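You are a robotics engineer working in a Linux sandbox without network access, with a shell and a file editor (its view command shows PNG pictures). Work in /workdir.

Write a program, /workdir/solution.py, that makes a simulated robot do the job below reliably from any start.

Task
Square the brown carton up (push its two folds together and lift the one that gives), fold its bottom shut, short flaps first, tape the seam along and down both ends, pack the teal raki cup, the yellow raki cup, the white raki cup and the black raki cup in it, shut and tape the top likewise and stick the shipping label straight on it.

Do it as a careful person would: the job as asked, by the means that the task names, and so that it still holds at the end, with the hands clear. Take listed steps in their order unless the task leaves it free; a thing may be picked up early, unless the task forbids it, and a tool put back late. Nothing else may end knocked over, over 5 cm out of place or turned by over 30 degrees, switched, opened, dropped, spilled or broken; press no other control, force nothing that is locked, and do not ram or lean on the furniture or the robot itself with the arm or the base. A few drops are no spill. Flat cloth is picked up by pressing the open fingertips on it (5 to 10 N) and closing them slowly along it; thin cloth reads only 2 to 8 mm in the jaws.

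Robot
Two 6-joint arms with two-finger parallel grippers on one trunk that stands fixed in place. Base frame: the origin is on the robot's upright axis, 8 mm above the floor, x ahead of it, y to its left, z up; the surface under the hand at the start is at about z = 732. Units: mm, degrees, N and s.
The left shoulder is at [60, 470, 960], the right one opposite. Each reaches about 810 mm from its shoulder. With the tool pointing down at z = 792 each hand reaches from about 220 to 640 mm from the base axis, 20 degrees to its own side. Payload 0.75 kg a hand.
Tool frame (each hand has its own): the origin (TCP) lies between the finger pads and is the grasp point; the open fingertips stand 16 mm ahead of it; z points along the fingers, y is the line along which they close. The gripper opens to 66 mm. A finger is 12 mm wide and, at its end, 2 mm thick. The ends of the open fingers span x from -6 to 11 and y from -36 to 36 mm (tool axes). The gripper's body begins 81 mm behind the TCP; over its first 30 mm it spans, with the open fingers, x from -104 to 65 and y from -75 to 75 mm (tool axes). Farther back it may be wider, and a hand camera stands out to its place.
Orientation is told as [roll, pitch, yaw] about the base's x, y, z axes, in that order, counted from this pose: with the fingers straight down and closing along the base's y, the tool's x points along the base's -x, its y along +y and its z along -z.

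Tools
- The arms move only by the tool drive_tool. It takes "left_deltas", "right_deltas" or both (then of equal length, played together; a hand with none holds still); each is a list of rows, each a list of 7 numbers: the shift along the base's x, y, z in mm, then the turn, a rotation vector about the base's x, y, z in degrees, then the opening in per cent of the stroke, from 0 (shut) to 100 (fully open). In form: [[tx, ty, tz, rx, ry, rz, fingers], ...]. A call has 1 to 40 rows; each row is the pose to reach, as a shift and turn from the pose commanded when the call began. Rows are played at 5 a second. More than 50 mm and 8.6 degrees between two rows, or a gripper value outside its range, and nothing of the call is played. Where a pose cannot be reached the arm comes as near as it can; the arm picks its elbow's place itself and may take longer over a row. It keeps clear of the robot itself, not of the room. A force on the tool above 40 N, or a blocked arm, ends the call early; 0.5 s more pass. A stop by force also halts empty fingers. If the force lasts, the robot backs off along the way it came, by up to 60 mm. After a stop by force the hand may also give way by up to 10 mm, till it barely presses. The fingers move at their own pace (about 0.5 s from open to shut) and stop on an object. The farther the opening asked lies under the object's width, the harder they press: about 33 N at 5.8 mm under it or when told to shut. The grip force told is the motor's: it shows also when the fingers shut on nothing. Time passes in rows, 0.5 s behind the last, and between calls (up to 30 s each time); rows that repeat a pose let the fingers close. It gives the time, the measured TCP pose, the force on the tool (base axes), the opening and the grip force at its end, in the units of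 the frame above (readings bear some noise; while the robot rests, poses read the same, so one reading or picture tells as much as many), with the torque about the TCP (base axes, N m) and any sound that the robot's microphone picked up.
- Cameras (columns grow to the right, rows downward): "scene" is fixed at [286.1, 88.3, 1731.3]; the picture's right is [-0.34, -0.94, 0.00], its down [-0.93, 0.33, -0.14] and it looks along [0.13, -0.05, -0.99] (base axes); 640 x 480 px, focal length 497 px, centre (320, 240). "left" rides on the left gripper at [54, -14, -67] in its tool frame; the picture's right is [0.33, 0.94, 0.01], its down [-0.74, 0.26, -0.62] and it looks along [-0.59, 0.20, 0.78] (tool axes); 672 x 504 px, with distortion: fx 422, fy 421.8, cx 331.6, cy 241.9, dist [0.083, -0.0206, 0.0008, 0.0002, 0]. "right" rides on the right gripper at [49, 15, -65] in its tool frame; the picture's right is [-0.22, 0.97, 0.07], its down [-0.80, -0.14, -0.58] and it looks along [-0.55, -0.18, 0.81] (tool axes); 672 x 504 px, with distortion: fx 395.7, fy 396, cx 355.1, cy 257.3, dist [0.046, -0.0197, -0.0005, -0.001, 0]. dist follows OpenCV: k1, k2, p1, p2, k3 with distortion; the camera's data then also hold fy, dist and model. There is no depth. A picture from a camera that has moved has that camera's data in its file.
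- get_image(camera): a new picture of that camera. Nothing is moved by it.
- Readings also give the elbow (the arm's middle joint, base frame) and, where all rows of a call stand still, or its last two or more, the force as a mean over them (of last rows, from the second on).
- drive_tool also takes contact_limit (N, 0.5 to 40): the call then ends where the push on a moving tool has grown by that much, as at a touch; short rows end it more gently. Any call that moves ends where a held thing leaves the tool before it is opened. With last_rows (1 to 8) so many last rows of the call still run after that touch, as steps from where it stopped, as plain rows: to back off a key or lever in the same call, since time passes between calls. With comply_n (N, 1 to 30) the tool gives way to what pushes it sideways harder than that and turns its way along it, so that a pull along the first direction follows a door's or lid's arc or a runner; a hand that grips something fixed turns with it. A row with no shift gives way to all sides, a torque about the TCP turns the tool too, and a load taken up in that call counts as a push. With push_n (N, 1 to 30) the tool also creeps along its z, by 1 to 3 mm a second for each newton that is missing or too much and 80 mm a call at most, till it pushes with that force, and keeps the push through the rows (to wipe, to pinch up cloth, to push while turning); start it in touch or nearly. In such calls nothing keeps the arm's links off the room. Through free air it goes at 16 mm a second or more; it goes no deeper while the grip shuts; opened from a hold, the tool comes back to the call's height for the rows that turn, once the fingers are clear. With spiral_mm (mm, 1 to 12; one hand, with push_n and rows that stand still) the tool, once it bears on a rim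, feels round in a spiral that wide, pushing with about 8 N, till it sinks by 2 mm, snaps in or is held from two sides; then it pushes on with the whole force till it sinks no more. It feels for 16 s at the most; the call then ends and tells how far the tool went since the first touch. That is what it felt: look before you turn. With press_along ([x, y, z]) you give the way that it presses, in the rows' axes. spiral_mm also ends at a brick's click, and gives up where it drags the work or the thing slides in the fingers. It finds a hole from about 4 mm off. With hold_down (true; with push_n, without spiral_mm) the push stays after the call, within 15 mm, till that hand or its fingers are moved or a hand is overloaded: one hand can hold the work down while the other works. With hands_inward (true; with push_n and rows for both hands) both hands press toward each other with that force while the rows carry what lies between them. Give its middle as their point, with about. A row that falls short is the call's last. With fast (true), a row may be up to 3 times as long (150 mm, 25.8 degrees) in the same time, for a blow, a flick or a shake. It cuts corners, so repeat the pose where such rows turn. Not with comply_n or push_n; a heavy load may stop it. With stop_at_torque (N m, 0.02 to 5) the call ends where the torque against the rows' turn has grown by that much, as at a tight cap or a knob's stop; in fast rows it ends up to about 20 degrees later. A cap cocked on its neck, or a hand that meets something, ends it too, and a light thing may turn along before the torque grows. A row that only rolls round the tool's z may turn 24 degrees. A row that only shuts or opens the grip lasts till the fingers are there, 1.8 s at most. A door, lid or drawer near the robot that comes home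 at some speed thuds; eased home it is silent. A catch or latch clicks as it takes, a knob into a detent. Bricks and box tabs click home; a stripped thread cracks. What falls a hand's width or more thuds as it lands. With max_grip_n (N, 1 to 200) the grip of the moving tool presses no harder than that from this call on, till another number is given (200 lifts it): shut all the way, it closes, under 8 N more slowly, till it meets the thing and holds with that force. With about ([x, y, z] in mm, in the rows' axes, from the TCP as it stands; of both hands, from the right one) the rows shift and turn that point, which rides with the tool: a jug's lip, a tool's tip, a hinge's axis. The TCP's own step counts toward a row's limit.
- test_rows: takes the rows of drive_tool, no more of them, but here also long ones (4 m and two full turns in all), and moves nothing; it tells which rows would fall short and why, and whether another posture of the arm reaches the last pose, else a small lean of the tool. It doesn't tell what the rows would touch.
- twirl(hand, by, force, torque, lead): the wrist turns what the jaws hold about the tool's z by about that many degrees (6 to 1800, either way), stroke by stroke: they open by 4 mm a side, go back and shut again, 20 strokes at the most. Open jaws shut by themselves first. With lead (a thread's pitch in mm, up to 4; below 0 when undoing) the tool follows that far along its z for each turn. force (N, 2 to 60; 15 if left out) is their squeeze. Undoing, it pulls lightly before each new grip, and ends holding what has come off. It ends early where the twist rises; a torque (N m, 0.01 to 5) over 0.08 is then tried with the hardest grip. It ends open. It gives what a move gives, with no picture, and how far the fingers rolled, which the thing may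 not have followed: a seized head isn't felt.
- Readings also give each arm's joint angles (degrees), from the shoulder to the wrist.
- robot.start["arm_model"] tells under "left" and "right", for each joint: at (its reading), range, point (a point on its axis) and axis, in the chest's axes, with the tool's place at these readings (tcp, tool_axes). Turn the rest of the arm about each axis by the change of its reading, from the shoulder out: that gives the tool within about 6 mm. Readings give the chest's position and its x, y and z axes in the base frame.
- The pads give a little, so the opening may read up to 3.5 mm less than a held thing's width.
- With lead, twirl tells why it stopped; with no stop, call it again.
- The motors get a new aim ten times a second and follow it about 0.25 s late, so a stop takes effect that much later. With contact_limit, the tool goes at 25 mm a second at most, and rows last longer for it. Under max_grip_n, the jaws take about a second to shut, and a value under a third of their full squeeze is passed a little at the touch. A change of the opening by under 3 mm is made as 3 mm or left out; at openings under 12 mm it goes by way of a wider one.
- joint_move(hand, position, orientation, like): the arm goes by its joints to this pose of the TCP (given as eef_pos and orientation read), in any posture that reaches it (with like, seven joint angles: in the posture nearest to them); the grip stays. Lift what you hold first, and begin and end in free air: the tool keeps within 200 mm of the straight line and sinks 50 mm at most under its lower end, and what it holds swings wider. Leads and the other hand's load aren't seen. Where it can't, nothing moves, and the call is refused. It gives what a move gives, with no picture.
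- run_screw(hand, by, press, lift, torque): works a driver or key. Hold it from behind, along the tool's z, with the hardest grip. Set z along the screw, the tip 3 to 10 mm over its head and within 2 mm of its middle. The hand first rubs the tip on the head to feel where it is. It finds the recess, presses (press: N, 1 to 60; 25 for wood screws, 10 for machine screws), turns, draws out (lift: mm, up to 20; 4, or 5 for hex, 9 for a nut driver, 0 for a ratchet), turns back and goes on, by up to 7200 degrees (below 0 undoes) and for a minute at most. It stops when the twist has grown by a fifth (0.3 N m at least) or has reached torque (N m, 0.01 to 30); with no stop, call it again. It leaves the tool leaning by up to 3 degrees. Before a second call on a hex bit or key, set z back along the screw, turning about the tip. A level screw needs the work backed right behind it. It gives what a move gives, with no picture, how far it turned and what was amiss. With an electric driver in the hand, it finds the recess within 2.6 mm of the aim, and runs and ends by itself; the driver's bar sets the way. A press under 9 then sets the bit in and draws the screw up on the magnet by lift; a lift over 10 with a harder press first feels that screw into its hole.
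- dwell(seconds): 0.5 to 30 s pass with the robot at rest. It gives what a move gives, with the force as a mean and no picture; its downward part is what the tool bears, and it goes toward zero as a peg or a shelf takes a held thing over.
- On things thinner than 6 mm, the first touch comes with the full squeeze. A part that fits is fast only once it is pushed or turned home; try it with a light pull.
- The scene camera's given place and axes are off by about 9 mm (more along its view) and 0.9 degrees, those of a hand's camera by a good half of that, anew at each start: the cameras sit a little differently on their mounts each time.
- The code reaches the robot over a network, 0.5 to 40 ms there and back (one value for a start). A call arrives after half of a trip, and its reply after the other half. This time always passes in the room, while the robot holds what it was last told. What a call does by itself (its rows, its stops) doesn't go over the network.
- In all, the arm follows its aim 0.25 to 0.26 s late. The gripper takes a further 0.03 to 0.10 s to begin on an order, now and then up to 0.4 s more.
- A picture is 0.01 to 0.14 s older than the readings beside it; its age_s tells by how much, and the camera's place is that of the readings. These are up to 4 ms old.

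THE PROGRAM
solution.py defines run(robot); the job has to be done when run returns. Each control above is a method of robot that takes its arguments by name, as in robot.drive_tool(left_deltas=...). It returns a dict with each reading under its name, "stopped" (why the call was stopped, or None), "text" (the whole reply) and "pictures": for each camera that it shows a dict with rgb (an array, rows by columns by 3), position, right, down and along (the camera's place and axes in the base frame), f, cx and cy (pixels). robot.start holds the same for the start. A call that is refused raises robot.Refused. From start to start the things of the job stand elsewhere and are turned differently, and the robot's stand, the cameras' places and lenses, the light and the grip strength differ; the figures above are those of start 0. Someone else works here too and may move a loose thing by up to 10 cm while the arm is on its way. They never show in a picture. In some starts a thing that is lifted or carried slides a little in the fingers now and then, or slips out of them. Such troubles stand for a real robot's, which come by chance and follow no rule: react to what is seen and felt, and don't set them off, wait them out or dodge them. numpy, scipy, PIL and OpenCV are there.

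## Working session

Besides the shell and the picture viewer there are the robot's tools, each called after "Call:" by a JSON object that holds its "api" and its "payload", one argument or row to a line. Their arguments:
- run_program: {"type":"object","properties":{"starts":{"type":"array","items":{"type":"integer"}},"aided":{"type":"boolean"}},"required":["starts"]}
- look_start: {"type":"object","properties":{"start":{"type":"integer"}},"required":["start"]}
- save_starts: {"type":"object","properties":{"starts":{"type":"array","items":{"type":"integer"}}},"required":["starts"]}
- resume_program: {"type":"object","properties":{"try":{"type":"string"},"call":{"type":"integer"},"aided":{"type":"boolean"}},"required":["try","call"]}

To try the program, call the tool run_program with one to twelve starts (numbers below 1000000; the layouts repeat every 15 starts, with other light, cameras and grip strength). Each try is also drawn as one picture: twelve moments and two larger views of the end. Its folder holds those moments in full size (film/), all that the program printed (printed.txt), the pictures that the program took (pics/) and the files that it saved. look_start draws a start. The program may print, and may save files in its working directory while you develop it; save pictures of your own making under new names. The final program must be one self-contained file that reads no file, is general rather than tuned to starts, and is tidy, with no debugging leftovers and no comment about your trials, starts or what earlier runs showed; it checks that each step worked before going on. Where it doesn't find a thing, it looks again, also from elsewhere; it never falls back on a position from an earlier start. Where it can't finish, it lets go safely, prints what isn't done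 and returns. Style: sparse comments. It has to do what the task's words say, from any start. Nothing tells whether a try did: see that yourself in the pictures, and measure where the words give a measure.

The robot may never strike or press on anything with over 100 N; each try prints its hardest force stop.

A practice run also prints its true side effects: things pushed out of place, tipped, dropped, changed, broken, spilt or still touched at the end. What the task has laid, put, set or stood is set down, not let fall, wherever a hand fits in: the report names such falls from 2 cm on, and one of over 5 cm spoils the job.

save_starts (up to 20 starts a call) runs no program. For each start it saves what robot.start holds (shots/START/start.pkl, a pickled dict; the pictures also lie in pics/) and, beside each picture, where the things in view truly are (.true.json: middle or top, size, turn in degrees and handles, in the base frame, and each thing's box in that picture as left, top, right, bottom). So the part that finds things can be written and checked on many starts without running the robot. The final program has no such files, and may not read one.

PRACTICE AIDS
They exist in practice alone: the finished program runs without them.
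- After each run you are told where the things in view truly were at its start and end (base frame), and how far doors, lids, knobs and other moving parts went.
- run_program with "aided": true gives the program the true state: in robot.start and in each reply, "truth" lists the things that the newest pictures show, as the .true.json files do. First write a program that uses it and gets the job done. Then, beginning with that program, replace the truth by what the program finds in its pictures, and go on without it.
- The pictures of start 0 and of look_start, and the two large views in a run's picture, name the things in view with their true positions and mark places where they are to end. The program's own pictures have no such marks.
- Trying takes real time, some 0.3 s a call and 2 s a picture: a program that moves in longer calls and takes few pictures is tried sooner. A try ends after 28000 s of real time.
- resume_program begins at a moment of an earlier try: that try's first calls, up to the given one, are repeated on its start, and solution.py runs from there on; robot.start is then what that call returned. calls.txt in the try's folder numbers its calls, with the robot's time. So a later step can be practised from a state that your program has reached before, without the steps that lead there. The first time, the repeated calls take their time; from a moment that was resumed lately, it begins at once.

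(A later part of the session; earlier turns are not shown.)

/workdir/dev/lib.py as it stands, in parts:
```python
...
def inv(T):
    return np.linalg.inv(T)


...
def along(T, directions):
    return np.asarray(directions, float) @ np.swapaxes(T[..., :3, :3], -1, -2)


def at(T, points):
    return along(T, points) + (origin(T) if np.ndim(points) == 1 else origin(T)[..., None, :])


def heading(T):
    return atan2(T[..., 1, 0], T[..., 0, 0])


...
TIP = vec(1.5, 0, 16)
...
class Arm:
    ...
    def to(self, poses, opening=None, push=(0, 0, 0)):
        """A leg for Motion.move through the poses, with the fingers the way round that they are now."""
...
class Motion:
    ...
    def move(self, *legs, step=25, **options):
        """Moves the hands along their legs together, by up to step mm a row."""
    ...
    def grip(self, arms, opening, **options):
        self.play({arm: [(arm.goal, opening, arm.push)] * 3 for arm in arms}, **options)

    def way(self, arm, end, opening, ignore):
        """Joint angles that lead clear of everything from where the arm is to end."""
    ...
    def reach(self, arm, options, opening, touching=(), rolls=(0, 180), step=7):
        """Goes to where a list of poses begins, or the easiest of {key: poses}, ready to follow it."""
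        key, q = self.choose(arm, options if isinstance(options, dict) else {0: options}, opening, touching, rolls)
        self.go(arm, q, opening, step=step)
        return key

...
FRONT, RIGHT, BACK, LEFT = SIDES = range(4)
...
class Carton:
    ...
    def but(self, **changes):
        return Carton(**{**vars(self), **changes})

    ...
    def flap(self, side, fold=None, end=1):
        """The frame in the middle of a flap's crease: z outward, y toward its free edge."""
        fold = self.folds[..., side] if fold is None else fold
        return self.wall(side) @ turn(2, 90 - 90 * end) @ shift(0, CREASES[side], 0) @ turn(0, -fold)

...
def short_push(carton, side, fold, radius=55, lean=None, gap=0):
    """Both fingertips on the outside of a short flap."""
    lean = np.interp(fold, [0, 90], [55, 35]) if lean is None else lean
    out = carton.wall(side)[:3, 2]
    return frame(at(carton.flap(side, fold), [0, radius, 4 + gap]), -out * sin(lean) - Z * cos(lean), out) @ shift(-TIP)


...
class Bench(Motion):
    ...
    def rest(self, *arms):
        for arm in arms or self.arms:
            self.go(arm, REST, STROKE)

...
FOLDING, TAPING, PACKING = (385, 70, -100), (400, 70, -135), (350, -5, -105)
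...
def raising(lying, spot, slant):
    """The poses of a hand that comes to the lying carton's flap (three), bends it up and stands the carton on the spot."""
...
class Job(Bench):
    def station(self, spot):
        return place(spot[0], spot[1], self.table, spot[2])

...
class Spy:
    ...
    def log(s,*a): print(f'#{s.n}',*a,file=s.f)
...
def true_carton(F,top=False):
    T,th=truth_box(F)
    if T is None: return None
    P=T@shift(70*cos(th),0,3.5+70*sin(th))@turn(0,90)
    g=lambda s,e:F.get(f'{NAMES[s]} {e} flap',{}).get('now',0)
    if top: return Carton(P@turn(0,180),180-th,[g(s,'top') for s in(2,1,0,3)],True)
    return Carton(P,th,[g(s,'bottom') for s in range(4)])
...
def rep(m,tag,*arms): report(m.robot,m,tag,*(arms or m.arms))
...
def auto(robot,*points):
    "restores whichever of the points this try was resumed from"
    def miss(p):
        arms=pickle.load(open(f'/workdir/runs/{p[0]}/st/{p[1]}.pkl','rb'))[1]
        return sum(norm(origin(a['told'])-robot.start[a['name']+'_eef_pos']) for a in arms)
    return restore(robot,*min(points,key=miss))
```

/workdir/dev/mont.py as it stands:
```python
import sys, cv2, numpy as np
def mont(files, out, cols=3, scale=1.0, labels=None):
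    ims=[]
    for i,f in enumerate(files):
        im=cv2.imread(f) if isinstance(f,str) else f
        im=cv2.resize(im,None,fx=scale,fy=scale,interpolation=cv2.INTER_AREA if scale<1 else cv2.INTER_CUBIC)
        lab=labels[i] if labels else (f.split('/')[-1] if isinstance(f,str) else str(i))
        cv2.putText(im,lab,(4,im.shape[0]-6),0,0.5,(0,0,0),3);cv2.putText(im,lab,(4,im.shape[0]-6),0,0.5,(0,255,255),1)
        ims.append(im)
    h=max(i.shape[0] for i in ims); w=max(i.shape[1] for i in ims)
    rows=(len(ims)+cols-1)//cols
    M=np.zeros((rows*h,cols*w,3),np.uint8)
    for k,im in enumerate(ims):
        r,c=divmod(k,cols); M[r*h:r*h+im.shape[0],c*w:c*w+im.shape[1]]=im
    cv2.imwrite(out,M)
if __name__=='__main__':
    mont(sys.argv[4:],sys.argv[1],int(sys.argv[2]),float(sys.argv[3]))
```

```bash
cd /workdir && cat src/30_camera.py src/45_vision.py src/50_things.py; cat dev/hooks.py; cat exp/all.py; cat dev/o.sh dev/build.py
```

```text
# ----------------------------------------------------------------- cameras

FINGER = np.linspace([[-6, -1, 17.5], [9, -1, 17.5], [9, 3.5, 17.5], [-6, 3.5, 17.5]],
                     [[-33, -1, -55], [36, -1, -55], [36, 33, -55], [-33, 33, -55]], 8).reshape(-1, 3)


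class View:
    """A hand camera's picture with its lens and its pose (x right, y down, z along)."""

    def __init__(self, picture, arm, other):
        self.rgb = picture["rgb"]
        self.focal = vec(picture["f"], picture.get("fy", picture["f"]))
        self.centre = vec(picture["cx"], picture["cy"])
        self.lens = np.array(picture.get("dist", np.zeros(5)), float)
        self.arm, self.q, self.width = arm, arm.q, arm.width
        self.mount = inv(arm.links(arm.q)[3]) @ camera_place(picture)
        self.other_shape = other.shape(other.q, other.width)
        self.develop()

    def develop(self):
        """Works out the pose, the colours relative to white and where the robot is not in the way."""
        self.pose = self.arm.camera(self.q, self.mount)
        self.tones = np.float32(self.rgb / self.arm.white)
        self.clear = np.ones(self.rgb.shape[:2], np.uint8)
        for side in (1, -1):
            finger = at(self.arm.fk(self.q), (FINGER + Y * self.width / 2) * [1, side, 1])
            cv2.fillConvexPoly(self.clear, cv2.convexHull(np.int32(self.project(finger))), 0)
        for middle, radius in zip(*self.other_shape):
            local = at(inv(self.pose), middle)
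            if local[2] > 1.5 * radius:
                rim = at(frame(local, local, X), ring(0, 0, 0, 1.2 * radius))
                cv2.fillConvexPoly(self.clear, cv2.convexHull(np.int32(self.pixels(rim))), 0)

    def pixels(self, local):
        depth = np.maximum(local[..., 2], 1e-3)
        x, y = np.clip(local[..., 0] / depth, -9, 9), np.clip(local[..., 1] / depth, -9, 9)
        k1, k2, p1, p2, _ = self.lens
        r2 = np.minimum(x * x + y * y, 2)
        k = 1 + k1 * r2 + k2 * r2 * r2
        bent = np.stack([x * k + 2 * p1 * x * y + p2 * (r2 + 2 * x * x),
                         y * k + 2 * p2 * x * y + p1 * (r2 + 2 * y * y)], -1)
        return bent * self.focal + self.centre

    def project(self, points):
        return self.pixels(at(inv(self.pose), points))

    def bearings(self, pixels):
        K = np.array([[self.focal[0], 0, self.centre[0]], [0, self.focal[1], self.centre[1]], [0, 0, 1]])
        flat = cv2.undistortPoints(np.array(pixels, float).reshape(-1, 1, 2), K, self.lens).reshape(-1, 2)
        return unit(np.c_[flat, np.ones(len(flat))])

    def sample(self, points, image):
        """An image's values at a grid of points in the room."""
        where = self.project(points).astype(np.float32)
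        return cv2.remap(image, where[..., 0], where[..., 1], cv2.INTER_LINEAR)
# ------------------------------------------------------------------ vision

CORNERS = grid([-1, 1], [-1, 1], [-1, 1]).reshape(-1, 3)


def corners(boxes):
    return [at(pose, CORNERS * half) for pose, half in boxes]


def ring(x, y, z, radius):
    angles = np.arange(0, 361, 10)
    return vec(x + radius * cos(angles), y + radius * sin(angles), z)


def stroke(*points):
    return np.vstack([np.linspace(a, b, int(norm(np.subtract(b, a)) / 4) + 2) for a, b in zip(points, points[1:])])


def rectangle(x0, y0, x1, y1, z):
    return stroke((x0, y0, z), (x1, y0, z), (x1, y1, z), (x0, y1, z), (x0, y0, z))


def edges(outline):
    """The middles and directions of the short pieces that make up a list of lines."""
    a, b = np.vstack([line[:-1] for line in outline]), np.vstack([line[1:] for line in outline])
    long = norm(b - a) > 0.1
    return (a + b)[long] / 2, unit(b - a)[long]


def climb(score, start, spread, rounds=16, count=50):
    """The values near start that score best; score rates many rows of values at once."""
    random = np.random.default_rng(0)
    best, scatter = np.zeros(len(start)), np.eye(len(start))
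    for _ in range(rounds):
        tries = random.multivariate_normal(best, scatter, count)
        good = tries[np.argsort(score(start + tries * spread))[-count // 5:]]
        scatter = 0.5 * scatter + 0.5 * (good - best).T @ (good - best) / len(good)
        best = good.mean(0)
    return start + best * spread


def edge_map(views, points):
    """Edges that the views agree on in a level grid of points, as complex numbers of twice their angle."""
    total, count = 0, 0.7
    for view in views:
        seen = ndimage.binary_erosion(view.sample(points, view.clear) > 0, iterations=2)
        picture = view.sample(points, cv2.GaussianBlur(np.sqrt(view.tones), (0, 0), 1))
        slope = (cv2.Sobel(picture, -1, 0, 1) + 1j * cv2.Sobel(picture, -1, 1, 0)) ** 2
        slope = slope.mean(-1)
        total, count = total + seen * slope / (np.abs(slope) + 0.04), count + seen
    return total / count


def search(views, outline, points, yaws):
    """How well the outline fits at each of a level grid of points, and at which of the yaws."""
    found = edge_map(views, points)
    cell = points[1, 0, 0] - points[0, 0, 0]
    middles, directions = edges(outline)
    reach = int(norm(middles[:, :2]).max() / cell) + 3
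    fits = []
    for yaw in yaws:
        where, d = np.round(at(turn(2, yaw), middles) / cell).astype(int) + reach, along(turn(2, yaw), directions)
        stamp = np.zeros((2 * reach + 1,) * 2, complex)
        np.add.at(stamp, (where[:, 0], where[:, 1]), (d[:, 1] + 1j * d[:, 0]) ** 2 / len(d))
        fits.append(ndimage.gaussian_filter(fftconvolve(found, stamp[::-1, ::-1], "same").real, 0.6))
    return np.max(fits, 0), np.asarray(yaws)[np.argmax(fits, 0)]


def best_place(views, outline, points, yaws):
    fit, yaw = search(views, outline, points, yaws)
    k = np.unravel_index(fit.argmax(), fit.shape)
    return place(*points[k], yaw[k]), fit[k]


def contrast(views, outline, poses):
    """How sharply the pictures change across a level outline at each of the poses."""
    middles, directions = edges(outline)
    sides = [at(poses, middles + side * np.cross(directions, Z)) for side in (-0.8, 0.8)]
    total = 0
    for view in views:
        inner, outer = [np.sqrt(view.sample(side, view.tones)) for side in sides]
        total += (np.tanh(3 * norm(inner - outer)) * view.sample(sides[0], view.clear)).mean(-1)
    return total / len(views)


def cover(views, weights, solids):
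    """The sum of each view's weights under the outline of convex solids, for many tries of them at once."""
    total = np.zeros(len(solids[0]))
    for view, weight in zip(views, weights):
        scale = len(weight) / len(view.rgb)
        drawn = [np.int32(((view.project(solid) + 0.5) * scale - 0.5) * 16) for solid in solids]
        for k in range(len(total)):
            mask = np.zeros(weight.shape, np.uint8)
            for solid in drawn:
                cv2.fillConvexPoly(mask, cv2.convexHull(solid[k]), 1, shift=4)
            total[k] += cv2.mean(weight, mask)[0] * cv2.countNonZero(mask) / scale ** 2
    return total
# ------------------------------------------------------------------ things

LEAFLET_SLOPE = 54.0
FLAT = 2.0
SLOTS = [stroke((x, end * 50, 12), (x, end * 110, 12)) for x in (42, 48) for end in (-1, 1)]

CUP_HEIGHT, CUP_RADIUS = 50.0, 24.0
CUP_BOXES = [([-21, -21, 0], [21, 21, 52])]
CUP_OUTLINE = [ring(0, 0, CUP_HEIGHT - 1, 21.7), ring(0, 0, CUP_HEIGHT - 1, 18)]

# The gun's x runs along its handle, its y toward the side of the roll.
GUN_LIES = 29.0
ROLLER = vec(234, -33, 0)
GUN_OUTLINE = [ring(130, 26, 24.5, 54), ring(130, 26, 24.5, 38), ring(234, -33, 25, 12), rectangle(-61, -11, 66, 11, 12)]

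GUN_BOXES = [([-61, -12, -16], [70, 12, 16]), ([66, -28, -29], [184, 80, 29]), ([180, -45, -29], [246, 10, 29])]

LABEL_LIES = 75.0
LABEL_OUTLINE = [rectangle(-57, -38, 57, 38, 0)]
FEEDER_BOXES = [([-35, -60, -75], [86, 60, 1]), ([-57, -38, -3], [57, 38, 1])]


def level(z, middle=(450, 80), half=(270, 600), cell=2.0):
    return grid(*[m + np.arange(-h, h + 1, cell) for m, h in zip(middle, half)], [z])[:, :, 0]


def find_leaflet(spots):
    """The frame in the middle of the leaflet's foot, its x pointing away from the robot."""
    spots = spots[(spots[:, 2] > 790) & (spots[:, 0] > 560)]
    yaws = np.arange(-40, 40, 0.5)
    feet = at(turn(2, -yaws), spots)
    feet[..., 0] -= (feet[..., 2] - 700) * cos(LEAFLET_SLOPE) / sin(LEAFLET_SLOPE)
    on = np.abs(feet[..., 0] - np.median(feet[..., 0], 1)[:, None]) < 3
    k = on.sum(1).argmax()
    x, y, _ = feet[k, on[k]].T
    return turn(2, yaws[k]) @ shift(x.mean(), np.percentile(y, [1, 99]).mean(), 700)


def bare_table(views, points):
    """Where most views show the table's own colour."""
    votes = -0.3
    for view in views:
        r, g, b = np.moveaxis(cv2.blur(view.tones, (3, 3)), 2, 0)
        grey = (r < 1.27 * b) & (b < 1.25 * r) & (g > 0.42)
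        steep = unit(origin(view.pose) - points)[..., 2] ** 2
        votes += steep * view.sample(points, np.float32(1.5 * grey - 0.5) * view.clear)
    return votes > 0


def brownness(view, backdrop):
    """1 where the picture shows card, -1 where it does not, 0 where that cannot be told."""
    r, g, b = np.moveaxis(cv2.blur(view.tones, (3, 3)), 2, 0)
    weight = np.clip((r - 1.27 * b) / 0.08, -1, 1)
    pixels = grid(np.arange(2, len(r), 4), np.arange(2, len(r.T), 4))[..., ::-1]
    far = at(view.pose, 3000 * view.bearings(pixels)).reshape(pixels.shape[:2] + (3,))
    doubtful = cv2.resize(np.uint8(hidden(backdrop, far, origin(view.pose))), r.shape[::-1]) > 0
    doubtful |= (r > 1.6 * g + 0.1) | (g > 2.1 * b + 0.15)
    return np.where(doubtful, np.minimum(weight, 0), weight) * view.clear


def agreement(views, backdrop, carton):
    """How well the carton covers the brown in the views (up to 1)."""
    weights = [brownness(view, backdrop) for view in views]
    brown, known = [np.maximum(w, 0) for w in weights], [np.abs(w) for w in weights]
    panels, around = [corners([(pose[None], half + more) for pose, half in carton.panels()]) for more in (0, 12)]
    inside = cover(views, brown, panels)[0]
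    return inside / (cover(views, brown, around)[0] + cover(views, known, panels)[0] - inside + 500)


def fit_carton(views, backdrop, guesses, spread, wander=0):
    """The carton that best covers the brown in the views, and how well it does.

    The spread is that of x, y, z, heading, shear and the folds. With wander it is also sought that far off.
    """
    weights = [brownness(view, backdrop) for view in views]
    small = [cv2.resize(weight, None, fx=0.25, fy=0.25, interpolation=cv2.INTER_AREA) for weight in weights]
    spread = np.r_[spread, np.full(9 - len(spread), spread[-1])]

    def varied(carton, values):
        pose = shift(origin(carton.pose) + values[..., :3]) @ turn(2, values[..., 3]) @ shift(-origin(carton.pose))
        return carton.but(pose=pose @ carton.pose, shear=carton.shear + values[..., 4],
                          folds=carton.folds + values[..., 5:])

    def covered(carton, values, maps):
        return cover(views, maps, corners(varied(carton, values).panels()))

    def improved(carton, maps, share, rounds):
        def score(values):
            return covered(carton, values, maps) - 40 * ((values / np.maximum(spread, 1)) ** 2).sum(1)
        return varied(carton, climb(score, np.zeros(9), spread * share, rounds))

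    if wander:
        steps = np.arange(-wander, wander + 1, 30)
        tries = grid(steps, steps, [0], np.arange(-90, 90, 22.5), *[[0]] * 5).reshape(-1, 9)
        guesses = [varied(guess, tries[covered(guess, tries, small).argmax()]) for guess in guesses]
    guesses = [improved(improved(guess, small, 1, 12), small, 0.6, 12) for guess in guesses]
    still = np.zeros((1, 9))
    carton = improved(max(guesses, key=lambda guess: covered(guess, still, small)), weights, 0.25, 16)
    return carton, agreement(views, backdrop, carton)


def find_flat_carton(views, backdrop, z, z_spread):
    guess = Carton.lying(place(430, 210, z, -90), FLAT)
    carton, fit = fit_carton(views, backdrop, [guess], (12, 12, z_spread, 8, 0, 0), 240)
    middle = carton.pose @ turn(0, -90)
    bases = middle @ turn(2, vec(0, 180)) @ turn(0, 90) @ inv(Carton.lying(np.eye(4), FLAT).pose)
    return bases[contrast(views, SLOTS, bases).argmax()], fit


def sharpened(views, outline, pose, spread=(1.5, 1.5, 0, 1.5)):
    values = climb(lambda v: contrast(views, outline, pose @ place(*v.T)), np.zeros(4), vec(*spread), 10)
    return pose @ place(*values)


def colour_at(views, points):
    seen = np.vstack([view.sample(points[None], view.tones)[view.sample(points[None], view.clear) > 0]
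                      for view in views])
    return np.median(seen, 0) + 0.01 if len(seen) else np.full(3, np.nan)


def find_gun(views, points):
    pose, fit = best_place(views, GUN_OUTLINE, points + (GUN_LIES + 22) * Z, np.arange(-180, 180, 2.0))
    return sharpened(views, GUN_OUTLINE, pose @ shift(0, 0, -22), (1.5, 1.5, 0, 0.7)), fit


def find_label(views, points):
    pose, fit = best_place(views, LABEL_OUTLINE, points, np.arange(-90, 90, 3.0))
    return sharpened(views, LABEL_OUTLINE, pose), fit


def cup_name(colour):
    r, g, b = colour
    if g > 1.35 * r + 0.03:
        return "teal"
    if r > 1.7 * b + 0.08:
        return "yellow"
    return "white" if g > 0.45 else "black"


def find_cup(views, points, name, taken):
    """The foot of the upright cup of that colour, outside the boxes that are taken, and how well it shows."""
    fit, _ = search(views, CUP_OUTLINE, points + (CUP_HEIGHT - 1) * Z, [0])
    fit[gap_to(taken, points + 25 * Z) < 10] = 0
    peaks = np.argwhere((fit == ndimage.maximum_filter(fit, 21)) & (fit > 0.15))
    for k in sorted(map(tuple, peaks), key=lambda k: -fit[k])[:6]:
        foot = sharpened(views, CUP_OUTLINE, shift(points[k]), (1, 1, 0, 0))
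        if cup_name(colour_at(views, at(foot, ring(0, 0, CUP_HEIGHT, 19.8)))) == name:
            return foot, fit[k]
    return None, 0
# dev helpers, appended to the built program in experiments
import os, sys, json, pickle, time
np.set_printoptions(precision=1,suppress=True,linewidth=220)
MOTION=[]; STATE={}
_take=Motion.take
def _t(m,r): MOTION[:]=[m]; return _take(m,r)
Motion.take=_t
class Spy:
    def __init__(s,robot):
        s.r=robot; s.start=robot.start; s.Refused=robot.Refused; s.n=0; s.truth={}; s.last=robot.start; s.note(robot.start); s.f=open('out.txt','w',buffering=1); s.k=0; s.name=None; s.stops=''
    def note(s,r):
        s.fresh={t['name'].replace('brown carton ',''):t for t in r.get('truth',[]) or []}; s.truth.update(s.fresh)
    def dump(s):
        if MOTION: os.makedirs('st',exist_ok=True); pickle.dump(({k:v for k,v in MOTION[-1].__dict__.items() if k not in('robot','left','right','arms','carton')},[a.__dict__ for a in MOTION[-1].arms],getattr(MOTION[-1],'carton',None) and vars(MOTION[-1].carton),STATE,s.n,s.truth),open(f'st/{s.n}.pkl','wb'))
    def log(s,*a): print(f'#{s.n}',*a,file=s.f)
    def __getattr__(s,name):
        fn=getattr(s.r,name)
        def call(**kw):
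            s.dump(); s.n+=1; r=fn(**kw); s.note(r)
            if 'clock' in r: s.last=r
            ex=[l for l in r['text'].split('\n') if not l.startswith(('left_','right_','chest','clock','taken','stops so far')) and 'joints allow' not in l]
            if ex and name!='test_rows': s.log('>>',' | '.join(ex)[:230])
            if name=='get_image':
                c=r['pictures'][kw['camera']]; os.makedirs('my',exist_ok=True); nm=f"my/{s.n:03d}_{s.name or ''}{kw['camera'][0]}"; s.name=None
                cv2.imwrite(nm+'.png',c['rgb'][:,:,::-1])
                d={k:(v.tolist() if isinstance(v,np.ndarray) else v) for k,v in c.items() if k!='rgb'}; d['camera']=kw['camera']
                d['state']={k:v for k,v in s.last.items() if k not in('pictures','text','truth','arm_model')}; d['truth']=s.fresh
                json.dump(d,open(nm+'.json','w'))
            return r
        return call
    def pic(s,cam,name=''):
        s.name=name+'_'; return s.get_image(camera=cam)
    def angles(s):
        g=lambda n:('%4.0f'%s.fresh[n]['now'] if n in s.fresh else '   ?')
        return 'wall'+g('right wall')+g('left wall')+g('back wall')+' bot LRFB'+''.join(g(k+' bottom flap') for k in('left','right','front','back'))+' top'+''.join(g(k+' top flap') for k in('left','right','front','back'))
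    def box(s): return truth_box(s.fresh)
def truth_box(F):
    th=F['right wall']['now'] if 'right wall' in F else F['left wall']['now'] if 'left wall' in F else 180-F['back wall']['now'] if 'back wall' in F else 90
    c,n=np.cos(np.radians(th)),np.sin(np.radians(th)); d=np.array([c,0,n]); o=np.array([n,0,-c])*1.75
    A=np.array([-95,0,3.5]);B=np.array([95,0,3.5]); P=[];Q=[]
    M={('right wall','pivot'):B,('back wall','pivot'):B+140*d,('left wall','pivot'):A+140*d,('right wall','centre'):B+70*d+o,('left wall','centre'):A+70*d-o,('back wall','centre'):140*d+[0,0,5.25],('brown carton','centre'):[0,0,1.75]}
    for e,sg in(('top',1),('bottom',-1)):
        v=np.array([0,sg,0.])
        M[f'front {e} flap','pivot']=45.7*v+[0,0,1.75]; M[f'back {e} flap','pivot']=45.7*v+140*d+[0,0,5.25]
        M[f'left {e} flap','pivot']=41.7*v+A+70*d-o; M[f'right {e} flap','pivot']=41.7*v+B+70*d+o
    for (k,f),p in M.items():
        if k in F: P.append(p);Q.append(F[k][f])
    if len(P)<3: return None,th
    P=np.array(P,float);Q=np.array(Q,float); R=Rotation.align_vectors(Q-Q.mean(0),P-P.mean(0))[0].as_matrix()
    T=np.eye(4);T[:3,:3]=R;T[:3,3]=Q.mean(0)-R@P.mean(0); return T,th
def fmt(T): return 'None' if T is None else f"{T[:3,3].round().astype(int)}{Rotation.from_matrix(T[:3,:3]).as_euler('xyz',degrees=True).round().astype(int)}"
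def report(spy,m,tag,*arms):
    s=' '.join(f"{a.name[0].upper()} e{difference(a.target,a.pose)[:3].round().astype(int)} F{a.force.round().astype(int)} w{a.width:.0f}" for a in arms)
    spy.log(tag,spy.angles(),fmt(spy.box()[0]),s)
def rect(v,T,ra,rb,s=3,step=20,gam=1.):
    A,B=np.meshgrid(np.arange(ra[0],ra[1],1/s),np.arange(rb[1],rb[0],-1/s))
    im=v.sample(at(T,np.stack([A,B,0*A],-1)),v.rgb)[:,:,::-1]; im=(255*(im/255.)**gam).astype(np.uint8).copy(); ov=im.copy()
    for x in range(int(np.ceil(ra[0]/step))*step,ra[1],step):
        k=int((x-ra[0])*s); cv2.line(ov,(k,0),(k,9999),(0,255,0)); [cv2.putText(i,str(x),(k+2,12),0,.4,(255,0,0)) for i in(ov,im)]
    for y in range(int(np.ceil(rb[0]/step))*step,rb[1],step):
        k=int((rb[1]-y)*s); cv2.line(ov,(0,k),(9999,k),(0,255,0)); [cv2.putText(i,str(y),(2,k-2),0,.4,(255,0,0)) for i in(ov,im)]
    return cv2.addWeighted(im,.7,ov,.3,0)

NAMES=['front','right','back','left']
def true_carton(F,top=False):
    T,th=truth_box(F)
    if T is None: return None
    P=T@shift(70*cos(th),0,3.5+70*sin(th))@turn(0,90)
    g=lambda s,e:F.get(f'{NAMES[s]} {e} flap',{}).get('now',0)
    if top: return Carton(P@turn(0,180),180-th,[g(s,'top') for s in(2,1,0,3)],True)
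    return Carton(P,th,[g(s,'bottom') for s in range(4)])
_st=pickle.load(open('/workdir/shots/7/start.pkl','rb'))
def loadview(png,arms):
    d=json.load(open(png[:-4]+'.json')); d['rgb']=cv2.imread(png)[:,:,::-1].copy(); cam=d['camera']
    for a in arms.values(): a.read(d['state'])
    v=View(d,arms[cam],arms['left' if cam=='right' else 'right']); v.truth=d.get('truth'); v.name=os.path.basename(png)[:-4]; v.state=d.get('state'); return v
def newarms(): return {n:Arm(n,_st) for n in('left','right')}
MOUNT={n:Arm(n,_st).mount for n in('left','right')}
def restore(robot,name,call,cls=None):
    spy=Spy(robot); job,arms,c,extra,spy.n,spy.truth=pickle.load(open(f'/workdir/runs/{name}/st/{call}.pkl','rb')); STATE.update(extra)
    first=robot.start; spy.start=_st; m=(cls or Job)(spy); spy.start=first; m.__dict__.update(job); m.carton=c and Carton(**c); MOTION[:]=[m]
    for a,d in zip(m.arms,arms): a.__dict__.update(d)
    return spy,m
def draw(v,lines,col=(0,255,0),im=None,k=1):
    if im is None: im=cv2.resize(v.rgb[:,:,::-1],None,fx=k,fy=k,interpolation=cv2.INTER_CUBIC)
    k=len(im)/len(v.rgb)
    for l in lines: cv2.polylines(im,[np.int32(((v.project(l)+.5)*k-.5)*16)],False,col,1,cv2.LINE_AA,4)
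    return im
def wire(boxes): return [at(p,np.array([[-1,-1,0],[1,-1,0],[1,1,0],[-1,1,0],[-1,-1,0]])*h) for p,h in boxes]
def true_pose(T,name):
    t=T.get({'gun':'red tape gun','label':'shipping label'}.get(name,name+' raki cup'))
    if not t: return None
    if name=='gun': return place(*t['centre'],t['yaw'])@shift(-92.7,-17.6,0)
    if name=='label': return place(*t['centre'],wrap(t['yaw']+90,180))
    return shift(*t['centre'][:2],t['foot_top_z'][0])
def gauge(m):
    if 'g' not in STATE:
        c=true_carton(m.robot.truth); STATE['g']=m.carton.pose@inv(c.pose) if c else np.eye(4)
        STATE['g']=shift(origin(m.carton.pose)-origin(c.pose)) if c else np.eye(4)
    return STATE['g']
def off(m,name,pose):
    t=true_pose(m.robot.truth,name)
    return None if t is None or pose is None else difference(gauge(m)@t,pose)[[0,1,2,5]]
def coff(m,c):
    t=true_carton(m.robot.fresh,STATE.get('top',False))
    return t and f"off{difference(gauge(m)@t.pose,c.pose)} true {t.shear:.0f} {t.folds}"
def rep(m,tag,*arms): report(m.robot,m,tag,*(arms or m.arms))
def guarded(spy,m,steps):
    import traceback
    try:
        for name,step in steps:
            spy.log('=====',name,'t',spy.last['clock']); step()
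    except Failed as e: spy.log('FAILED',e,[f.name+str(f.lineno) for f in traceback.extract_tb(e.__traceback__)][1:]); spy.pic('scene','fail')
    spy.log('END t',spy.last['clock'],'cpu',round(time.process_time())); spy.dump()
def auto(robot,*points):
    "restores whichever of the points this try was resumed from"
    def miss(p):
        arms=pickle.load(open(f'/workdir/runs/{p[0]}/st/{p[1]}.pkl','rb'))[1]
        return sum(norm(origin(a['told'])-robot.start[a['name']+'_eef_pos']) for a in arms)
    return restore(robot,*min(points,key=miss))
def guarded(spy,m,steps):
    import traceback
    try:
        for name,step in steps:
            spy.log('=====',name,'t',spy.last['clock']); step()
    except Failed as e: spy.log('FAILED',e,[f.name+str(f.lineno) for f in traceback.extract_tb(e.__traceback__)][1:]); spy.pic('scene','fail')
    spy.log('END t',spy.last['clock'],'cpu',round(time.process_time())); spy.dump()
def run(robot):
    spy=Spy(robot); m=Job(spy)
    guarded(spy,m,[('survey',m.survey),('room',m.make_room),('square',m.square),('stand',lambda:m.stand_up(FOLDING))])
#!/bin/bash
# usage: o.sh run_glob [from-section] : compact log
for d in /workdir/runs/$1; do echo "--- $(basename $d)"; sed -n "/===== ${2:-}/,\$p" $d/out.txt | sed -E 's/ +/ /g; s/\[ /[/g; s/ \]/]/g; s/ (bot LRFB|top)( (-?[01]|\?)){4}( |$)/ /g; s/ top( (-?[01]|\?)){4} / /; s/np.float64//g'; grep -A30 Traceback $d/printed.txt | tail -6; done
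import sys,glob
parts=[''.join(l for l in open(f) if len(sys.argv)>1 or '# DEV' not in l).strip('\n') for f in sorted(glob.glob('/workdir/src/*.py'))]
if len(sys.argv)>1: parts+=[open('/workdir/dev/hooks.py').read()]+[open(f).read() for f in sys.argv[1:]]
open('/workdir/solution.py','w').write('\n\n\n'.join(parts)+'\n')
open('/workdir/dev/lib.py','w').write('\n\n\n'.join([open(f).read() for f in sorted(glob.glob('/workdir/src/*.py'))]+[open('/workdir/dev/hooks.py').read()]))
```

```bash
cd /workdir && dev/o.sh '075_*' | cut -c1-260 | head -30; ls exp; tail -30 solution.py
```

```text
--- 075_start1
all.py
cup.py
flap.py
flip.py
flip2.py
fold.py
gun.py
label.py
label2.py
lag.py
long.py
long2.py
over.py
sq.py
stand.py
still.py
survey.py
tape1.py
tape2.py
tape3.py
tape4.py
tape5.py
tape6.py
tape7.py
tape8.py
tape9.py
x.py
    return None if t is None or pose is None else difference(gauge(m)@t,pose)[[0,1,2,5]]
def coff(m,c):
    t=true_carton(m.robot.fresh,STATE.get('top',False))
    return t and f"off{difference(gauge(m)@t.pose,c.pose)} true {t.shear:.0f} {t.folds}"
def rep(m,tag,*arms): report(m.robot,m,tag,*(arms or m.arms))
def guarded(spy,m,steps):
    import traceback
    try:
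        for name,step in steps:
            spy.log('=====',name,'t',spy.last['clock']); step()
    except Failed as e: spy.log('FAILED',e,[f.name+str(f.lineno) for f in traceback.extract_tb(e.__traceback__)][1:]); spy.pic('scene','fail')
    spy.log('END t',spy.last['clock'],'cpu',round(time.process_time())); spy.dump()
def auto(robot,*points):
    "restores whichever of the points this try was resumed from"
    def miss(p):
        arms=pickle.load(open(f'/workdir/runs/{p[0]}/st/{p[1]}.pkl','rb'))[1]
        return sum(norm(origin(a['told'])-robot.start[a['name']+'_eef_pos']) for a in arms)
    return restore(robot,*min(points,key=miss))



def run(robot):
    spy,m=auto(robot,('074_start1',239)); carton=m.carton; hands=list(zip(m.arms,(LEFT,RIGHT)))
    for fold in(0,5,10,15,20,25,30,35,40,50,60):
        shape=carton.but(shear=np.interp(fold,[10,35],[carton.shear,90]))
        m.move(*[a.to(short_push(shape,s,fold),push=-3*min(1,fold/40)*shape.flap(s,fold)[:3,2]) for a,s in hands],step=5)
        t=true_carton(spy.fresh); t.pose=STATE['g']@t.pose
        spy.log(fold,t.shear,round(heading(t.pose)),t.folds,*[(at(inv(t.flap(s))@a.pose,TIP).round(),along(inv(t.flap(s)),a.force).round()) for a,s in hands])
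        if t.shear<55: break
```

```bash
cd /workdir && dev/o.sh '074_*' square | cut -c1-220 | head -50
```

```text
--- 074_start1
#150 ===== square t 323.2
#156 close in 0.99
#168 crack [9. -0.1 10.4 330.8 8.4] 26.0
#169 32 32.1 [457 193 735][0 0 -123]
#170 42 43.1 [444 172 734][0 0 -123]
#171 56 55.8 [426 145 735][0 0 -123]
#172 72 71.7 [405 111 735][0 0 -123]
#177 far 135.0 [-4.4 -6.3 12.5]
#179 far 135.0 [-1.9 -3.7 11.1]
#181 far 135.0 [-1.2 -2.3 8.2]
#183 far 135.0 [-2.7 -3.4 11.8]
#185 far 135.0 [-2.9 -4. 11.]
#202 carton [401 105 807][90 0 -121] 91 [0. 0. 0. 0.] 0.96 off[0.6 0. -0.2 0.1 -0. 0.1] true 90 [0. 0. 0. 0.4]
#202 ===== stand t 438.9
#208 close in 0.89
#212 led wall 83 83 97 bot LRFB 0 0 1 -4 [315 85 850][-85 0 -99] L e[1 -1 1] F[-3 2 1] w2
#213 down wall 83 83 97 [312 87 851][-90 0 -100] L e[2 -1 6] F[2 0 8] w2
#231 carton [387 69 849][0 0 -100] 83 [25. 1. -5. 2.] 0.93 off[1. -0.6 -0.1 0. 0. 0.2] true 83 [0.8 0. -5.4 0.4]
#231 ===== short t 508.5
#238 close in 0.91
#239 short wall 83 83 97 bot LRFB 0 0 1 -5 top -0 ? 2 1 [312 87 851][-90 0 -100] L e[1 1 1] F[0 0 1] w60 R e[1 1 0] F[0 0 1] w61
#240 short wall 22 22 158 bot LRFB 10 3 -9 -19 top -0 ? -5 -2 [294 94 851][-90 0 -40] L e[3 -3 30] F[-6 9 27] w61 R e[4 -2 5] F[-3 -5 9] w60
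#241 short wall 40 40 140 bot LRFB 4 3 -2 -14 [295 74 850][-82 0 -38] L e[-1 -1 0] F[2 -1 -1] w60 R e[2 -1 1] F[2 2 -1] w61
#242 short wall 26 26 154 bot LRFB 10 3 -8 -18 top -3 ? 5 -1 [301 82 850][-90 0 -37] L e[11 0 30] F[-3 5 27] w60 R e[3 -2 5] F[-2 -5 6] w61
#243 short wall 40 40 140 bot LRFB 4 3 -2 -14 top -2 ? 1 -1 [297 73 849][-82 0 -37] L e[-1 -1 0] F[2 -1 0] w60 R e[2 0 2] F[2 2 0] w61
#244 short wall 52 52 128 bot LRFB 2 2 -1 -8 [310 70 847][-74 1 -38] L e[0 -1 1] F[2 0 0] w60 R e[0 1 1] F[2 2 -1] w61
#244 ===== hold t 543.9
#252 span wall 59 59 121 bot LRFB 1 2 1 -8 [549 220 818][0 59 -93] L e[-1 2 -10] F[1 0 0] w66 R e[0 1 0] F[1 2 -1] w61
#252 ===== long t 571.5
#256 pinch 55 wall 59 59 121 bot LRFB 1 2 1 -8 [549 220 818][0 59 -93] R e[0 0 -1] F[-2 -1 1] w0
#256 FAILED a long flap was missed ['fold_long_flaps1599', 'take1576']
#257 END t 585.0 cpu 6
```

```bash
cd /workdir && sed -E 's/ +/ /g; s/array//g' runs/075_start1/out.txt; cat exp/fold.py | head -50; cat dev/dry.py dev/data.py dev/ed.py; ls runs/038*; sed -E 's/ +/ /g' runs/038*/out.txt | cut -c1-170 | head -24
```

```text
#240 0 82.7 -99 [ 0.8 0. -5.4 0.5] (([-3., 54., 6.]), ([1., 0., 0.])) (([ 2., 53., 4.]), ([-1., 1., 2.]))
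#241 5 82.7 -99 [ 0.8 0. -5.4 4.5] (([-3., 55., 6.]), ([ 0., -1., -0.])) (([ 2., 53., -1.]), ([-0., -0., 4.]))
#242 10 79.0 -96 [ 0.8 0. -5.4 7.4] (([-4., 55., 6.]), ([-0., -1., 3.])) (([-9., 54., -4.]), ([-0., 0., 5.]))
#243 15 63.1 -79 [-0.4 0. -5.4 6.2] (([-43., 54., 6.]), ([-2., -1., 2.])) (([-24., 53., -1.]), ([-1., 1., 4.]))
#244 20 59.2 -73 [-0.8 0. -6.1 5.9] (([-45., 53., 6.]), ([-2., 1., 2.])) (([-37., 52., -3.]), ([-2., 1., 5.]))
#245 25 56.0 -72 [-2.9 0. -8.4 9. ] (([-46., 50., 8.]), ([-1., -0., 4.])) (([-39., 51., -4.]), ([-0., 0., 6.]))
#246 30 51.7 -71 [ -5.2 0. -10.6 11.5] (([-48., 48., 10.]), ([ 0., -0., 5.])) (([-40., 48., -5.]), ([1., 1., 7.]))
def run(robot):
    spy,m,e=restore(robot,'033_start7',61); L,R=m.arms; c=true_carton(spy.fresh); zt=749.7
    def S(f,r=58,gap=0):
        out=[]
        for a,side in ((L,LEFT),(R,RIGHT)):
            F=c.flap(BOTTOM,side,f); n=c.wall(side)[:3,2]; lean=np.interp(f,[0,90,135],[40,30,18]); z=unit(-n*sin(lean)-Z*cos(lean)+.15*X)
            out.append(frame(at(F,[0,r,2+gap]),z,np.cross(n*np.sign(n[1]),z))@shift(-TIP))
        return out
    both(m,*S(0,90,25),oa=0,ob=0); both(m,*S(0,58,15))
    def go(fs,tag,force=4):
        for f in fs:
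            both(m,*S(f),5,*[-c.flap(BOTTOM,s,f)[:3,2]*force*min(1,f/40) for s in(LEFT,RIGHT)]); report(spy,m,f'{tag}{f}',L,R)
    go([15,30,45,60,75,90],'f'); go([75,60,45,30],'back',0) 
    go([60,75,90,105,120,135],'f',5); spy.pic('left'); go([120,105,90,75,60,40],'back',0); spy.pic('left'); spy.pic('right'); spy.dump()
# offline: the job's planning with a robot that follows exactly and things that stay put
exec(open('/workdir/dev/data.py').read())
class Ideal(FakeRobot):
    fresh={}
    def box(s): return np.eye(4),0
    def log(s,*a): pass
    def __getattr__(s,n): return lambda **k:dict(stopped=None,text='')
class Dry(Job):
    def take(m,r): return r
    def play(m,paths,**k):
        Job.play(m,paths,**k)
        for a in m.arms: a.q=a.goal; a.width=a.opening or (22 if sys._getframe(2).f_code.co_name=='take_gun' or a.load else 4)
    def picture(m,a): return None
    def spot(m,*a): return True
    def see_carton(m,guesses,shear=0,folds=0,arms=None):
        for a in arms or m.arms: m.face(a,origin(guesses[0].pose),vec(0,-330*a.sign,280))
        m.put_carton(guesses[0])
    def crack(m,base,h):
        m.move(m.left.to(left_fold(base)),m.right.to(right_fold(base,2))); return 0
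    def close_in(m,plan,arms,**k): return plan(m.carton)
    def choose(m,a,options,o,ig=(),rolls=(0,180)):
        try: k,q=Job.choose(m,a,options,o,ig,rolls)
        except Failed: print('  NO',a.name,{k:why(m,a,p,o,ig,rolls) for k,p in list(options.items())[:8]}); raise
        w=why(m,a,options[k],o,ig,rolls)
        if int(w[:3])<8: print('  tight',a.name,sys._getframe(2).f_code.co_name,k,w)
        return k,q
lib.rep=lambda *a:0
def dry(run,call=None):
    m=state(run,call,Dry); t=m.robot.truth; m.robot=Ideal(); m.robot.truth=t; m.room['trunk']=Motion(FakeRobot).room['trunk']; return m
def why(m,a,p,o=24,ig=(),rolls=(0,180)):
    p=np.array(p); e,q0=m.rate(a,p,o,ig,rolls)
    if e>12: return '%3d     '%e
    if a.fk(q0)[:3,0]@p[0][:3,0]<0: p=p@turn(2,180)
    q=a.ik(p,np.sign(q0[4])); sh=a.shape(q,o); g={n:(gap_to(b,sh[0])-sh[1]).min(-1) for n,b in m.room.items() if n not in ig}; n=min(g,key=lambda n:g[n].min())
    mg=np.minimum(q-LIMITS[:,0],LIMITS[:,1]-q)
    return '%3d%-5s'%(max(e,-99),n[:3]+str(g[n].argmin()) if g[n].min()<e+3 else 'j%d@%d'%(mg.min(0).argmin(),mg.min(1).argmin()) if mg.min()<e+3 else 'sg%d'%np.abs(q[:,4]).argmin())
def dry_layout(s):
    f=f'/workdir/dev/ck/d{s}.pkl'
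    if not os.path.exists(f):
        arms,V,P,e,T=data(s); pickle.dump((find_leaflet(P),T,bare_table(V,MAP+truez(T)*Z)),open(f,'wb'))
    lf,T,bare=pickle.load(open(f,'rb')); m=Dry(Ideal()); m.table=truez(T); m.put_table(m.table,lf,300); m.put_carton(true_carton(T))
    for a in m.arms: a.goal=a.q=REST; a.anchored=True
    for n in('gun','label')+CUPS: m.put(n,true_pose(T,n))
    m.bare=ndimage.binary_closing(bare|(gap_to(m.obstacles(("table","leaflet","trunk","label")),MAP+(m.table+5)*Z)<25),iterations=4); return m
import sys,time,glob; sys.path.insert(0,'/workdir/dev')
from lib import *
from mont import mont
import lib; sys.modules['__main__'].Arm=Arm
def data(s):
    arms,V,P,e,T=pickle.load(open(f'/workdir/dev/ck/cal{s}.pkl','rb'))
    for f in sorted(glob.glob(f'/workdir/shots/{s}/pics/*.true.json')):
        for t in json.load(open(f))['things']: T.setdefault(t['name'].replace('brown carton ',''),t)
    for v in V: v.develop()
    return arms,V,P,e,T
def truez(T): return truth_box(T)[0][2,3]
def show(ims,cols,scale=1.,names=None,to='a'): mont(ims,f'/workdir/view/{to}.png',cols,scale,names or [str(k) for k in range(len(ims))])
class FakeRobot:
    start=pickle.load(open('/workdir/shots/7/start.pkl','rb')); Refused=KeyboardInterrupt; truth={}
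    def log(s,*a): print(*a)
def state(run,call=None,cls=None):
    "the job as it was after that call, without a robot"
    run=glob.glob(f'/workdir/runs/{run}')[0]; calls=sorted(int(f[:-4]) for f in os.listdir(run+'/st')); call=calls[-1] if call is None else max(c for c in calls if c<=call)
    job,arms,c,extra,n,truth=pickle.load(open(f'{run}/st/{call}.pkl','rb')); r=FakeRobot(); r.truth=truth
    m=(cls or getattr(lib,'Job',Bench))(r); m.__dict__.update(job); m.carton=c and Carton(**c); lib.STATE.clear(); lib.STATE.update(extra); m.dir=run
    for a,d in zip(m.arms,arms): a.__dict__.update(d)
    return m
def views(m,lo=0,hi=9999): return [loadview(f,{a.name:a for a in m.arms}) for f in sorted(glob.glob(m.dir+'/my/*.png'),key=lambda f:int(os.path.basename(f).split('_')[0])) if lo<=int(os.path.basename(f).split('_')[0])<=hi]
def sub(p,*pairs):
    p='/workdir/'+p; s=open(p).read()
    for a,b in pairs:
        assert a in s,(p,a); s=s.replace(a,b)
    open(p,'w').write(s)
def cut(p,start,end,new=''):
    p='/workdir/'+p; s=open(p).read(); i=s.index(start); j=s.index(end,i+1) if end else len(s)
    open(p,'w').write(s[:i]+new+s[j:])
calls.txt
film
film.png
my
out.txt
pics
printed.txt
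solution.py
st
#83 [ 38.7 7. 110.5 70. 45.2 -90.6]
#85 pinch wall 88 88 92 bot LRFB 108 108 1 -0 top -0 0 ? 1 [327 50 866][-90 0 -88] L e[ 0 1 -5] F[ 1 -1 6] w66 R e[ 0 1 -2] F[-2 -3 1] w3
#86 long10 wall 88 88 92 bot LRFB 108 108 8 -0 top -0 0 ? 1 [327 50 866][-90 0 -88] L e[ 0 1 -5] F[ 0 -2 5] w66 R e[-2 0 -2] F[-2 -1 3] w3
#87 long20 wall 87 87 93 bot LRFB 108 108 17 -0 top -0 0 ? 1 [327 50 866][-90 0 -88] L e[ 0 2 -5] F[ 0 -2 5] w66 R e[-3 1 -1] F[-2 -1 3] w3
#88 long30 wall 87 87 93 bot LRFB 108 108 28 -0 top -0 0 ? 1 [327 50 866][-90 0 -88] L e[ 0 2 -6] F[ 1 -1 5] w66 R e[-2 1 -1] F[-4 -3 3] w3
#89 long38 wall 87 87 93 bot LRFB 108 108 35 -0 top -0 0 ? 1 [327 50 866][-90 0 -88] L e[ 0 2 -6] F[ 1 -1 5] w66 R e[-3 1 -1] F[-3 -2 3] w3
#90 Lout wall 89 89 91 bot LRFB 86 83 34 -0 top -0 0 ? 1 [327 51 867][-90 0 -88] L e[ 3 3 -1] F[-3 4 -1] w66 R e[-2 2 0] F[-2 0 2] w3
#92 long55 wall 89 89 91 bot LRFB 88 86 52 -0 top -0 0 ? 1 [328 50 866][-90 0 -88] R e[-1 0 0] F[ 0 -1 3] w3
#92 [ 33.4 39.9 78.8 77.6 79.4 -52.4]
#93 long70 wall 89 89 91 bot LRFB 88 88 68 -0 top -0 0 ? 1 [328 49 866][-90 0 -88] R e[0 0 0] F[-3 -2 5] w3
#93 [ 32.2 47.1 73.2 82.5 86.8 -42.4]
#94 long78 wall 89 89 91 bot LRFB 89 88 72 -0 top -0 0 ? 1 [332 50 869][-91 1 -89] R e[2 0 5] F[-3 -3 8] w3
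#94 [ 31.6 49.9 71.2 85.7 89.7 -38.1]
#96 [17.4 16.9 96.2 64.9 59.7 80. ]
#98 pinch wall 89 89 91 bot LRFB 89 88 72 2 top -0 0 ? 1 [331 49 869][-91 1 -88] L e[4 1 0] F[ 0 -1 1] w3 R e[ 2 -1 5] F[-4 -3 9] w3
#99 long20 wall 89 89 91 bot LRFB 88 88 71 19 top -0 0 ? -1 [329 50 867][-90 0 -88] L e[ 5 4 -1] F[ 6 -2 0] w3 R e[-1 0 5] F[-5 -2 8] w3
#99 [ 26.5 15.7 107.2 80.5 37.6 51.6]
#100 long40 wall 89 89 91 bot LRFB 88 88 71 39 top -0 0 ? -1 [329 50 867][-90 0 -88] L e[ 5 4 -1] F[ 6 -3 1] w3 R e[-1 0 5] F[-5 -3 9] w3
#100 [ 30.5 12.5 119. 113.8 29.1 4.7]
#101 long60 wall 89 89 91 bot LRFB 89 88 72 54 top -0 0 ? 0 [329 50 866][-90 0 -88] L e[6 4 3] F[ 4 -1 7] w3 R e[-1 1 4] F[-6 -3 10] w3
#101 [ 34.3 14.7 127.5 151. 38.3 -44.2]
#102 >> stopped in row 13 (left hand): the force on the tool passed its limit at 41 N (the readings are from after the stop); the commanded pose is now the measured one
#102 long78 wall 90 90 90 bot LRFB 89 104 75 42 top -0 0 ? 2 [330 50 866][-90 0 -88] L e[0 0 0] F[-1 2 8] w15 R e[1 1 2] F[-2 0 6] w2
#102 [ 35.9 18.7 130.9 165.9 56.4 -66.6]
```

```bash
cd /workdir && cat > exp/x.py <<'E'
def run(robot):
    spy,m=auto(robot,('074_start1',239),('074_start1',202)); carton=m.carton; hands=list(zip(m.arms,(LEFT,RIGHT)))
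    if spy.n==239:
        def bend(folds,force,step):
            shapes=[(carton.but(shear=np.interp(f,[10,35],[carton.shear,90])),f) for f in folds]
            m.move(*[a.to([short_push(c,s,f) for c,f in shapes],push=[-force*c.flap(s,f)[:3,2] for c,f in shapes]) for a,s in hands],step=step)
            t=true_carton(spy.truth); t.pose=STATE['g']@t.pose
            spy.log(folds,t.shear,round(heading(t.pose)),t.folds,*[(at(inv(t.flap(s))@a.pose,TIP).round(),along(inv(t.flap(s)),a.force).round()) for a,s in hands])
        bend([0],0,5); bend([25,50],6,40); bend([75,102],3,10); bend([55],0,10)
    else:
        arm=m.left; m.rest(m.right); way=raising(carton,m.station(FOLDING),30); m.reach(arm,way,30,('carton','arm')); rep(m,'before',arm)
        m.move(arm.to(way[1:3]),step=7); rep(m,'at',arm); m.grip([arm],0,max_grip_n=200); rep(m,'grip',arm)
        for p in way[3:]:
            m.move(arm.to(p),step=7); rep(m,'',arm)
E
python3 dev/build.py exp/x.py
```

```text
(no output)
```

Call:
{"api": "resume_program", "payload": {
  "try": "074_start1",
  "call": 239,
  "aided": true
}}

```text
start 1: the program ran to its end; ended at 535 s after 4 calls; force stops 0; side effects: pk carton back bottom is still touched; pk carton right bottom is still touched; pk carton front bottom is still touched; pk carton left bottom is still touched; picture: runs/076_start1/film.png
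truly, at the start (base frame, mm): teal raki cup middle [432.0, -163.0, 759.0], turned 63.0 degrees; brown carton inside top [460.0, 289.0, 808.0], turned -108.0 degrees; yellow raki cup middle [378.0, 8.0, 759.0], turned -8.0 degrees; white raki cup middle [311.0, -171.0, 759.0], turned 150.0 degrees; black raki cup middle [465.0, -69.0, 759.0], turned 8.0 degrees; shipping label middle [581.0, -146.0, 809.0], turned -113.0 degrees; label feeder middle [605.0, -157.0, 772.0], turned -113.0 degrees; brown carton back bottom flap middle [378.0, 168.0, 745.0], turned to 0.0 degrees (shut 90.0, open 0.0); brown carton right bottom flap middle [374.0, 143.0, 738.0], turned to -0.0 degrees (shut 90.0, open 0.0); brown carton right wall middle [448.0, 119.0, 738.0], turned to 2.0 degrees (shut 90.0, open 0.0); brown carton right top flap middle [522.0, 96.0, 738.0], turned to -0.0 degrees (shut 90.0, open 0.0); brown carton back wall middle [456.0, 143.0, 745.0], turned to 178.0 degrees (shut 90.0, open 0.0); brown carton back top flap middle [533.0, 119.0, 745.0], turned to 0.0 degrees (shut 90.0, open 0.0); brown carton front bottom flap middle [421.0, 301.0, 736.0], turned to 0.0 degrees (shut 90.0, open 0.0); brown carton left bottom flap middle [432.0, 324.0, 742.0], turned to 0.0 degrees (shut 90.0, open 0.0); brown carton left wall middle [506.0, 301.0, 742.0], turned to 2.0 degrees (shut 90.0, open 0.0)
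truly, at the end (base frame, mm): brown carton middle [303.0, 63.0, 850.0], turned -32.0 degrees; teal raki cup middle [432.0, -163.0, 759.0], turned 63.0 degrees; brown carton inside top [339.0, 119.0, 898.0], turned -32.0 degrees; yellow raki cup middle [376.0, -241.0, 759.0], turned -29.0 degrees; white raki cup middle [311.0, -171.0, 759.0], turned 150.0 degrees; black raki cup middle [478.0, -247.0, 759.0], turned -6.0 degrees; shipping label middle [581.0, -146.0, 809.0], turned -113.0 degrees; brown carton back bottom flap middle [441.0, 84.0, 943.0], turned to -10.6 degrees (shut 90.0, open 0.0); brown carton right bottom flap middle [448.0, 18.0, 933.0], turned to 6.6 degrees (shut 90.0, open 0.0); brown carton front bottom flap middle [297.0, 54.0, 931.0], turned to -1.4 degrees (shut 90.0, open 0.0); brown carton back wall middle [443.0, 87.0, 862.0], turned to 138.8 degrees (shut 90.0, open 0.0); brown carton left bottom flap middle [288.0, 118.0, 933.0], turned to 3.1 degrees (shut 90.0, open 0.0); brown carton right wall middle [454.0, 22.0, 856.0], turned to 41.2 degrees (shut 90.0, open 0.0); brown carton left wall middle [293.0, 128.0, 856.0], turned to 41.2 degrees (shut 90.0, open 0.0); brown carton back top flap middle [448.0, 95.0, 781.0], turned to 0.6 degrees (shut 90.0, open 0.0); brown carton right top flap middle [459.0, 30.0, 779.0], turned to -0.1 degrees (shut 90.0, open 0.0)
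truly, parts that move: brown carton back bottom flap turns from 90 (shut) to 0 (open) degrees: 0 at the start, -15.1 to 0 on the way, -10.6 at the end; brown carton right bottom flap turns from 90 (shut) to 0 (open) degrees: -0 at the start, -0 to 10.9 on the way, 6.6 at the end; brown carton right wall turns from 90 (shut) to 0 (open) degrees: 2 at the start, 2 to 82.7 on the way, 41.2 at the end; brown carton right top flap turns from 90 (shut) to 0 (open) degrees: -0 at the start, -0.1 to -0 on the way, -0.1 at the end; brown carton back wall turns from 90 (shut) to 0 (open) degrees: 178 at the start, 97.3 to 178 on the way, 138.8 at the end; brown carton back top flap turns from 90 (shut) to 0 (open) degrees: 0 at the start, -1.3 to 0.6 on the way, 0.6 at the end; brown carton front bottom flap turns from 90 (shut) to 0 (open) degrees: 0 at the start, -7.7 to 0.8 on the way, -1.4 at the end; brown carton left bottom flap turns from 90 (shut) to 0 (open) degrees: 0 at the start, 0 to 9.4 on the way, 3.1 at the end
```

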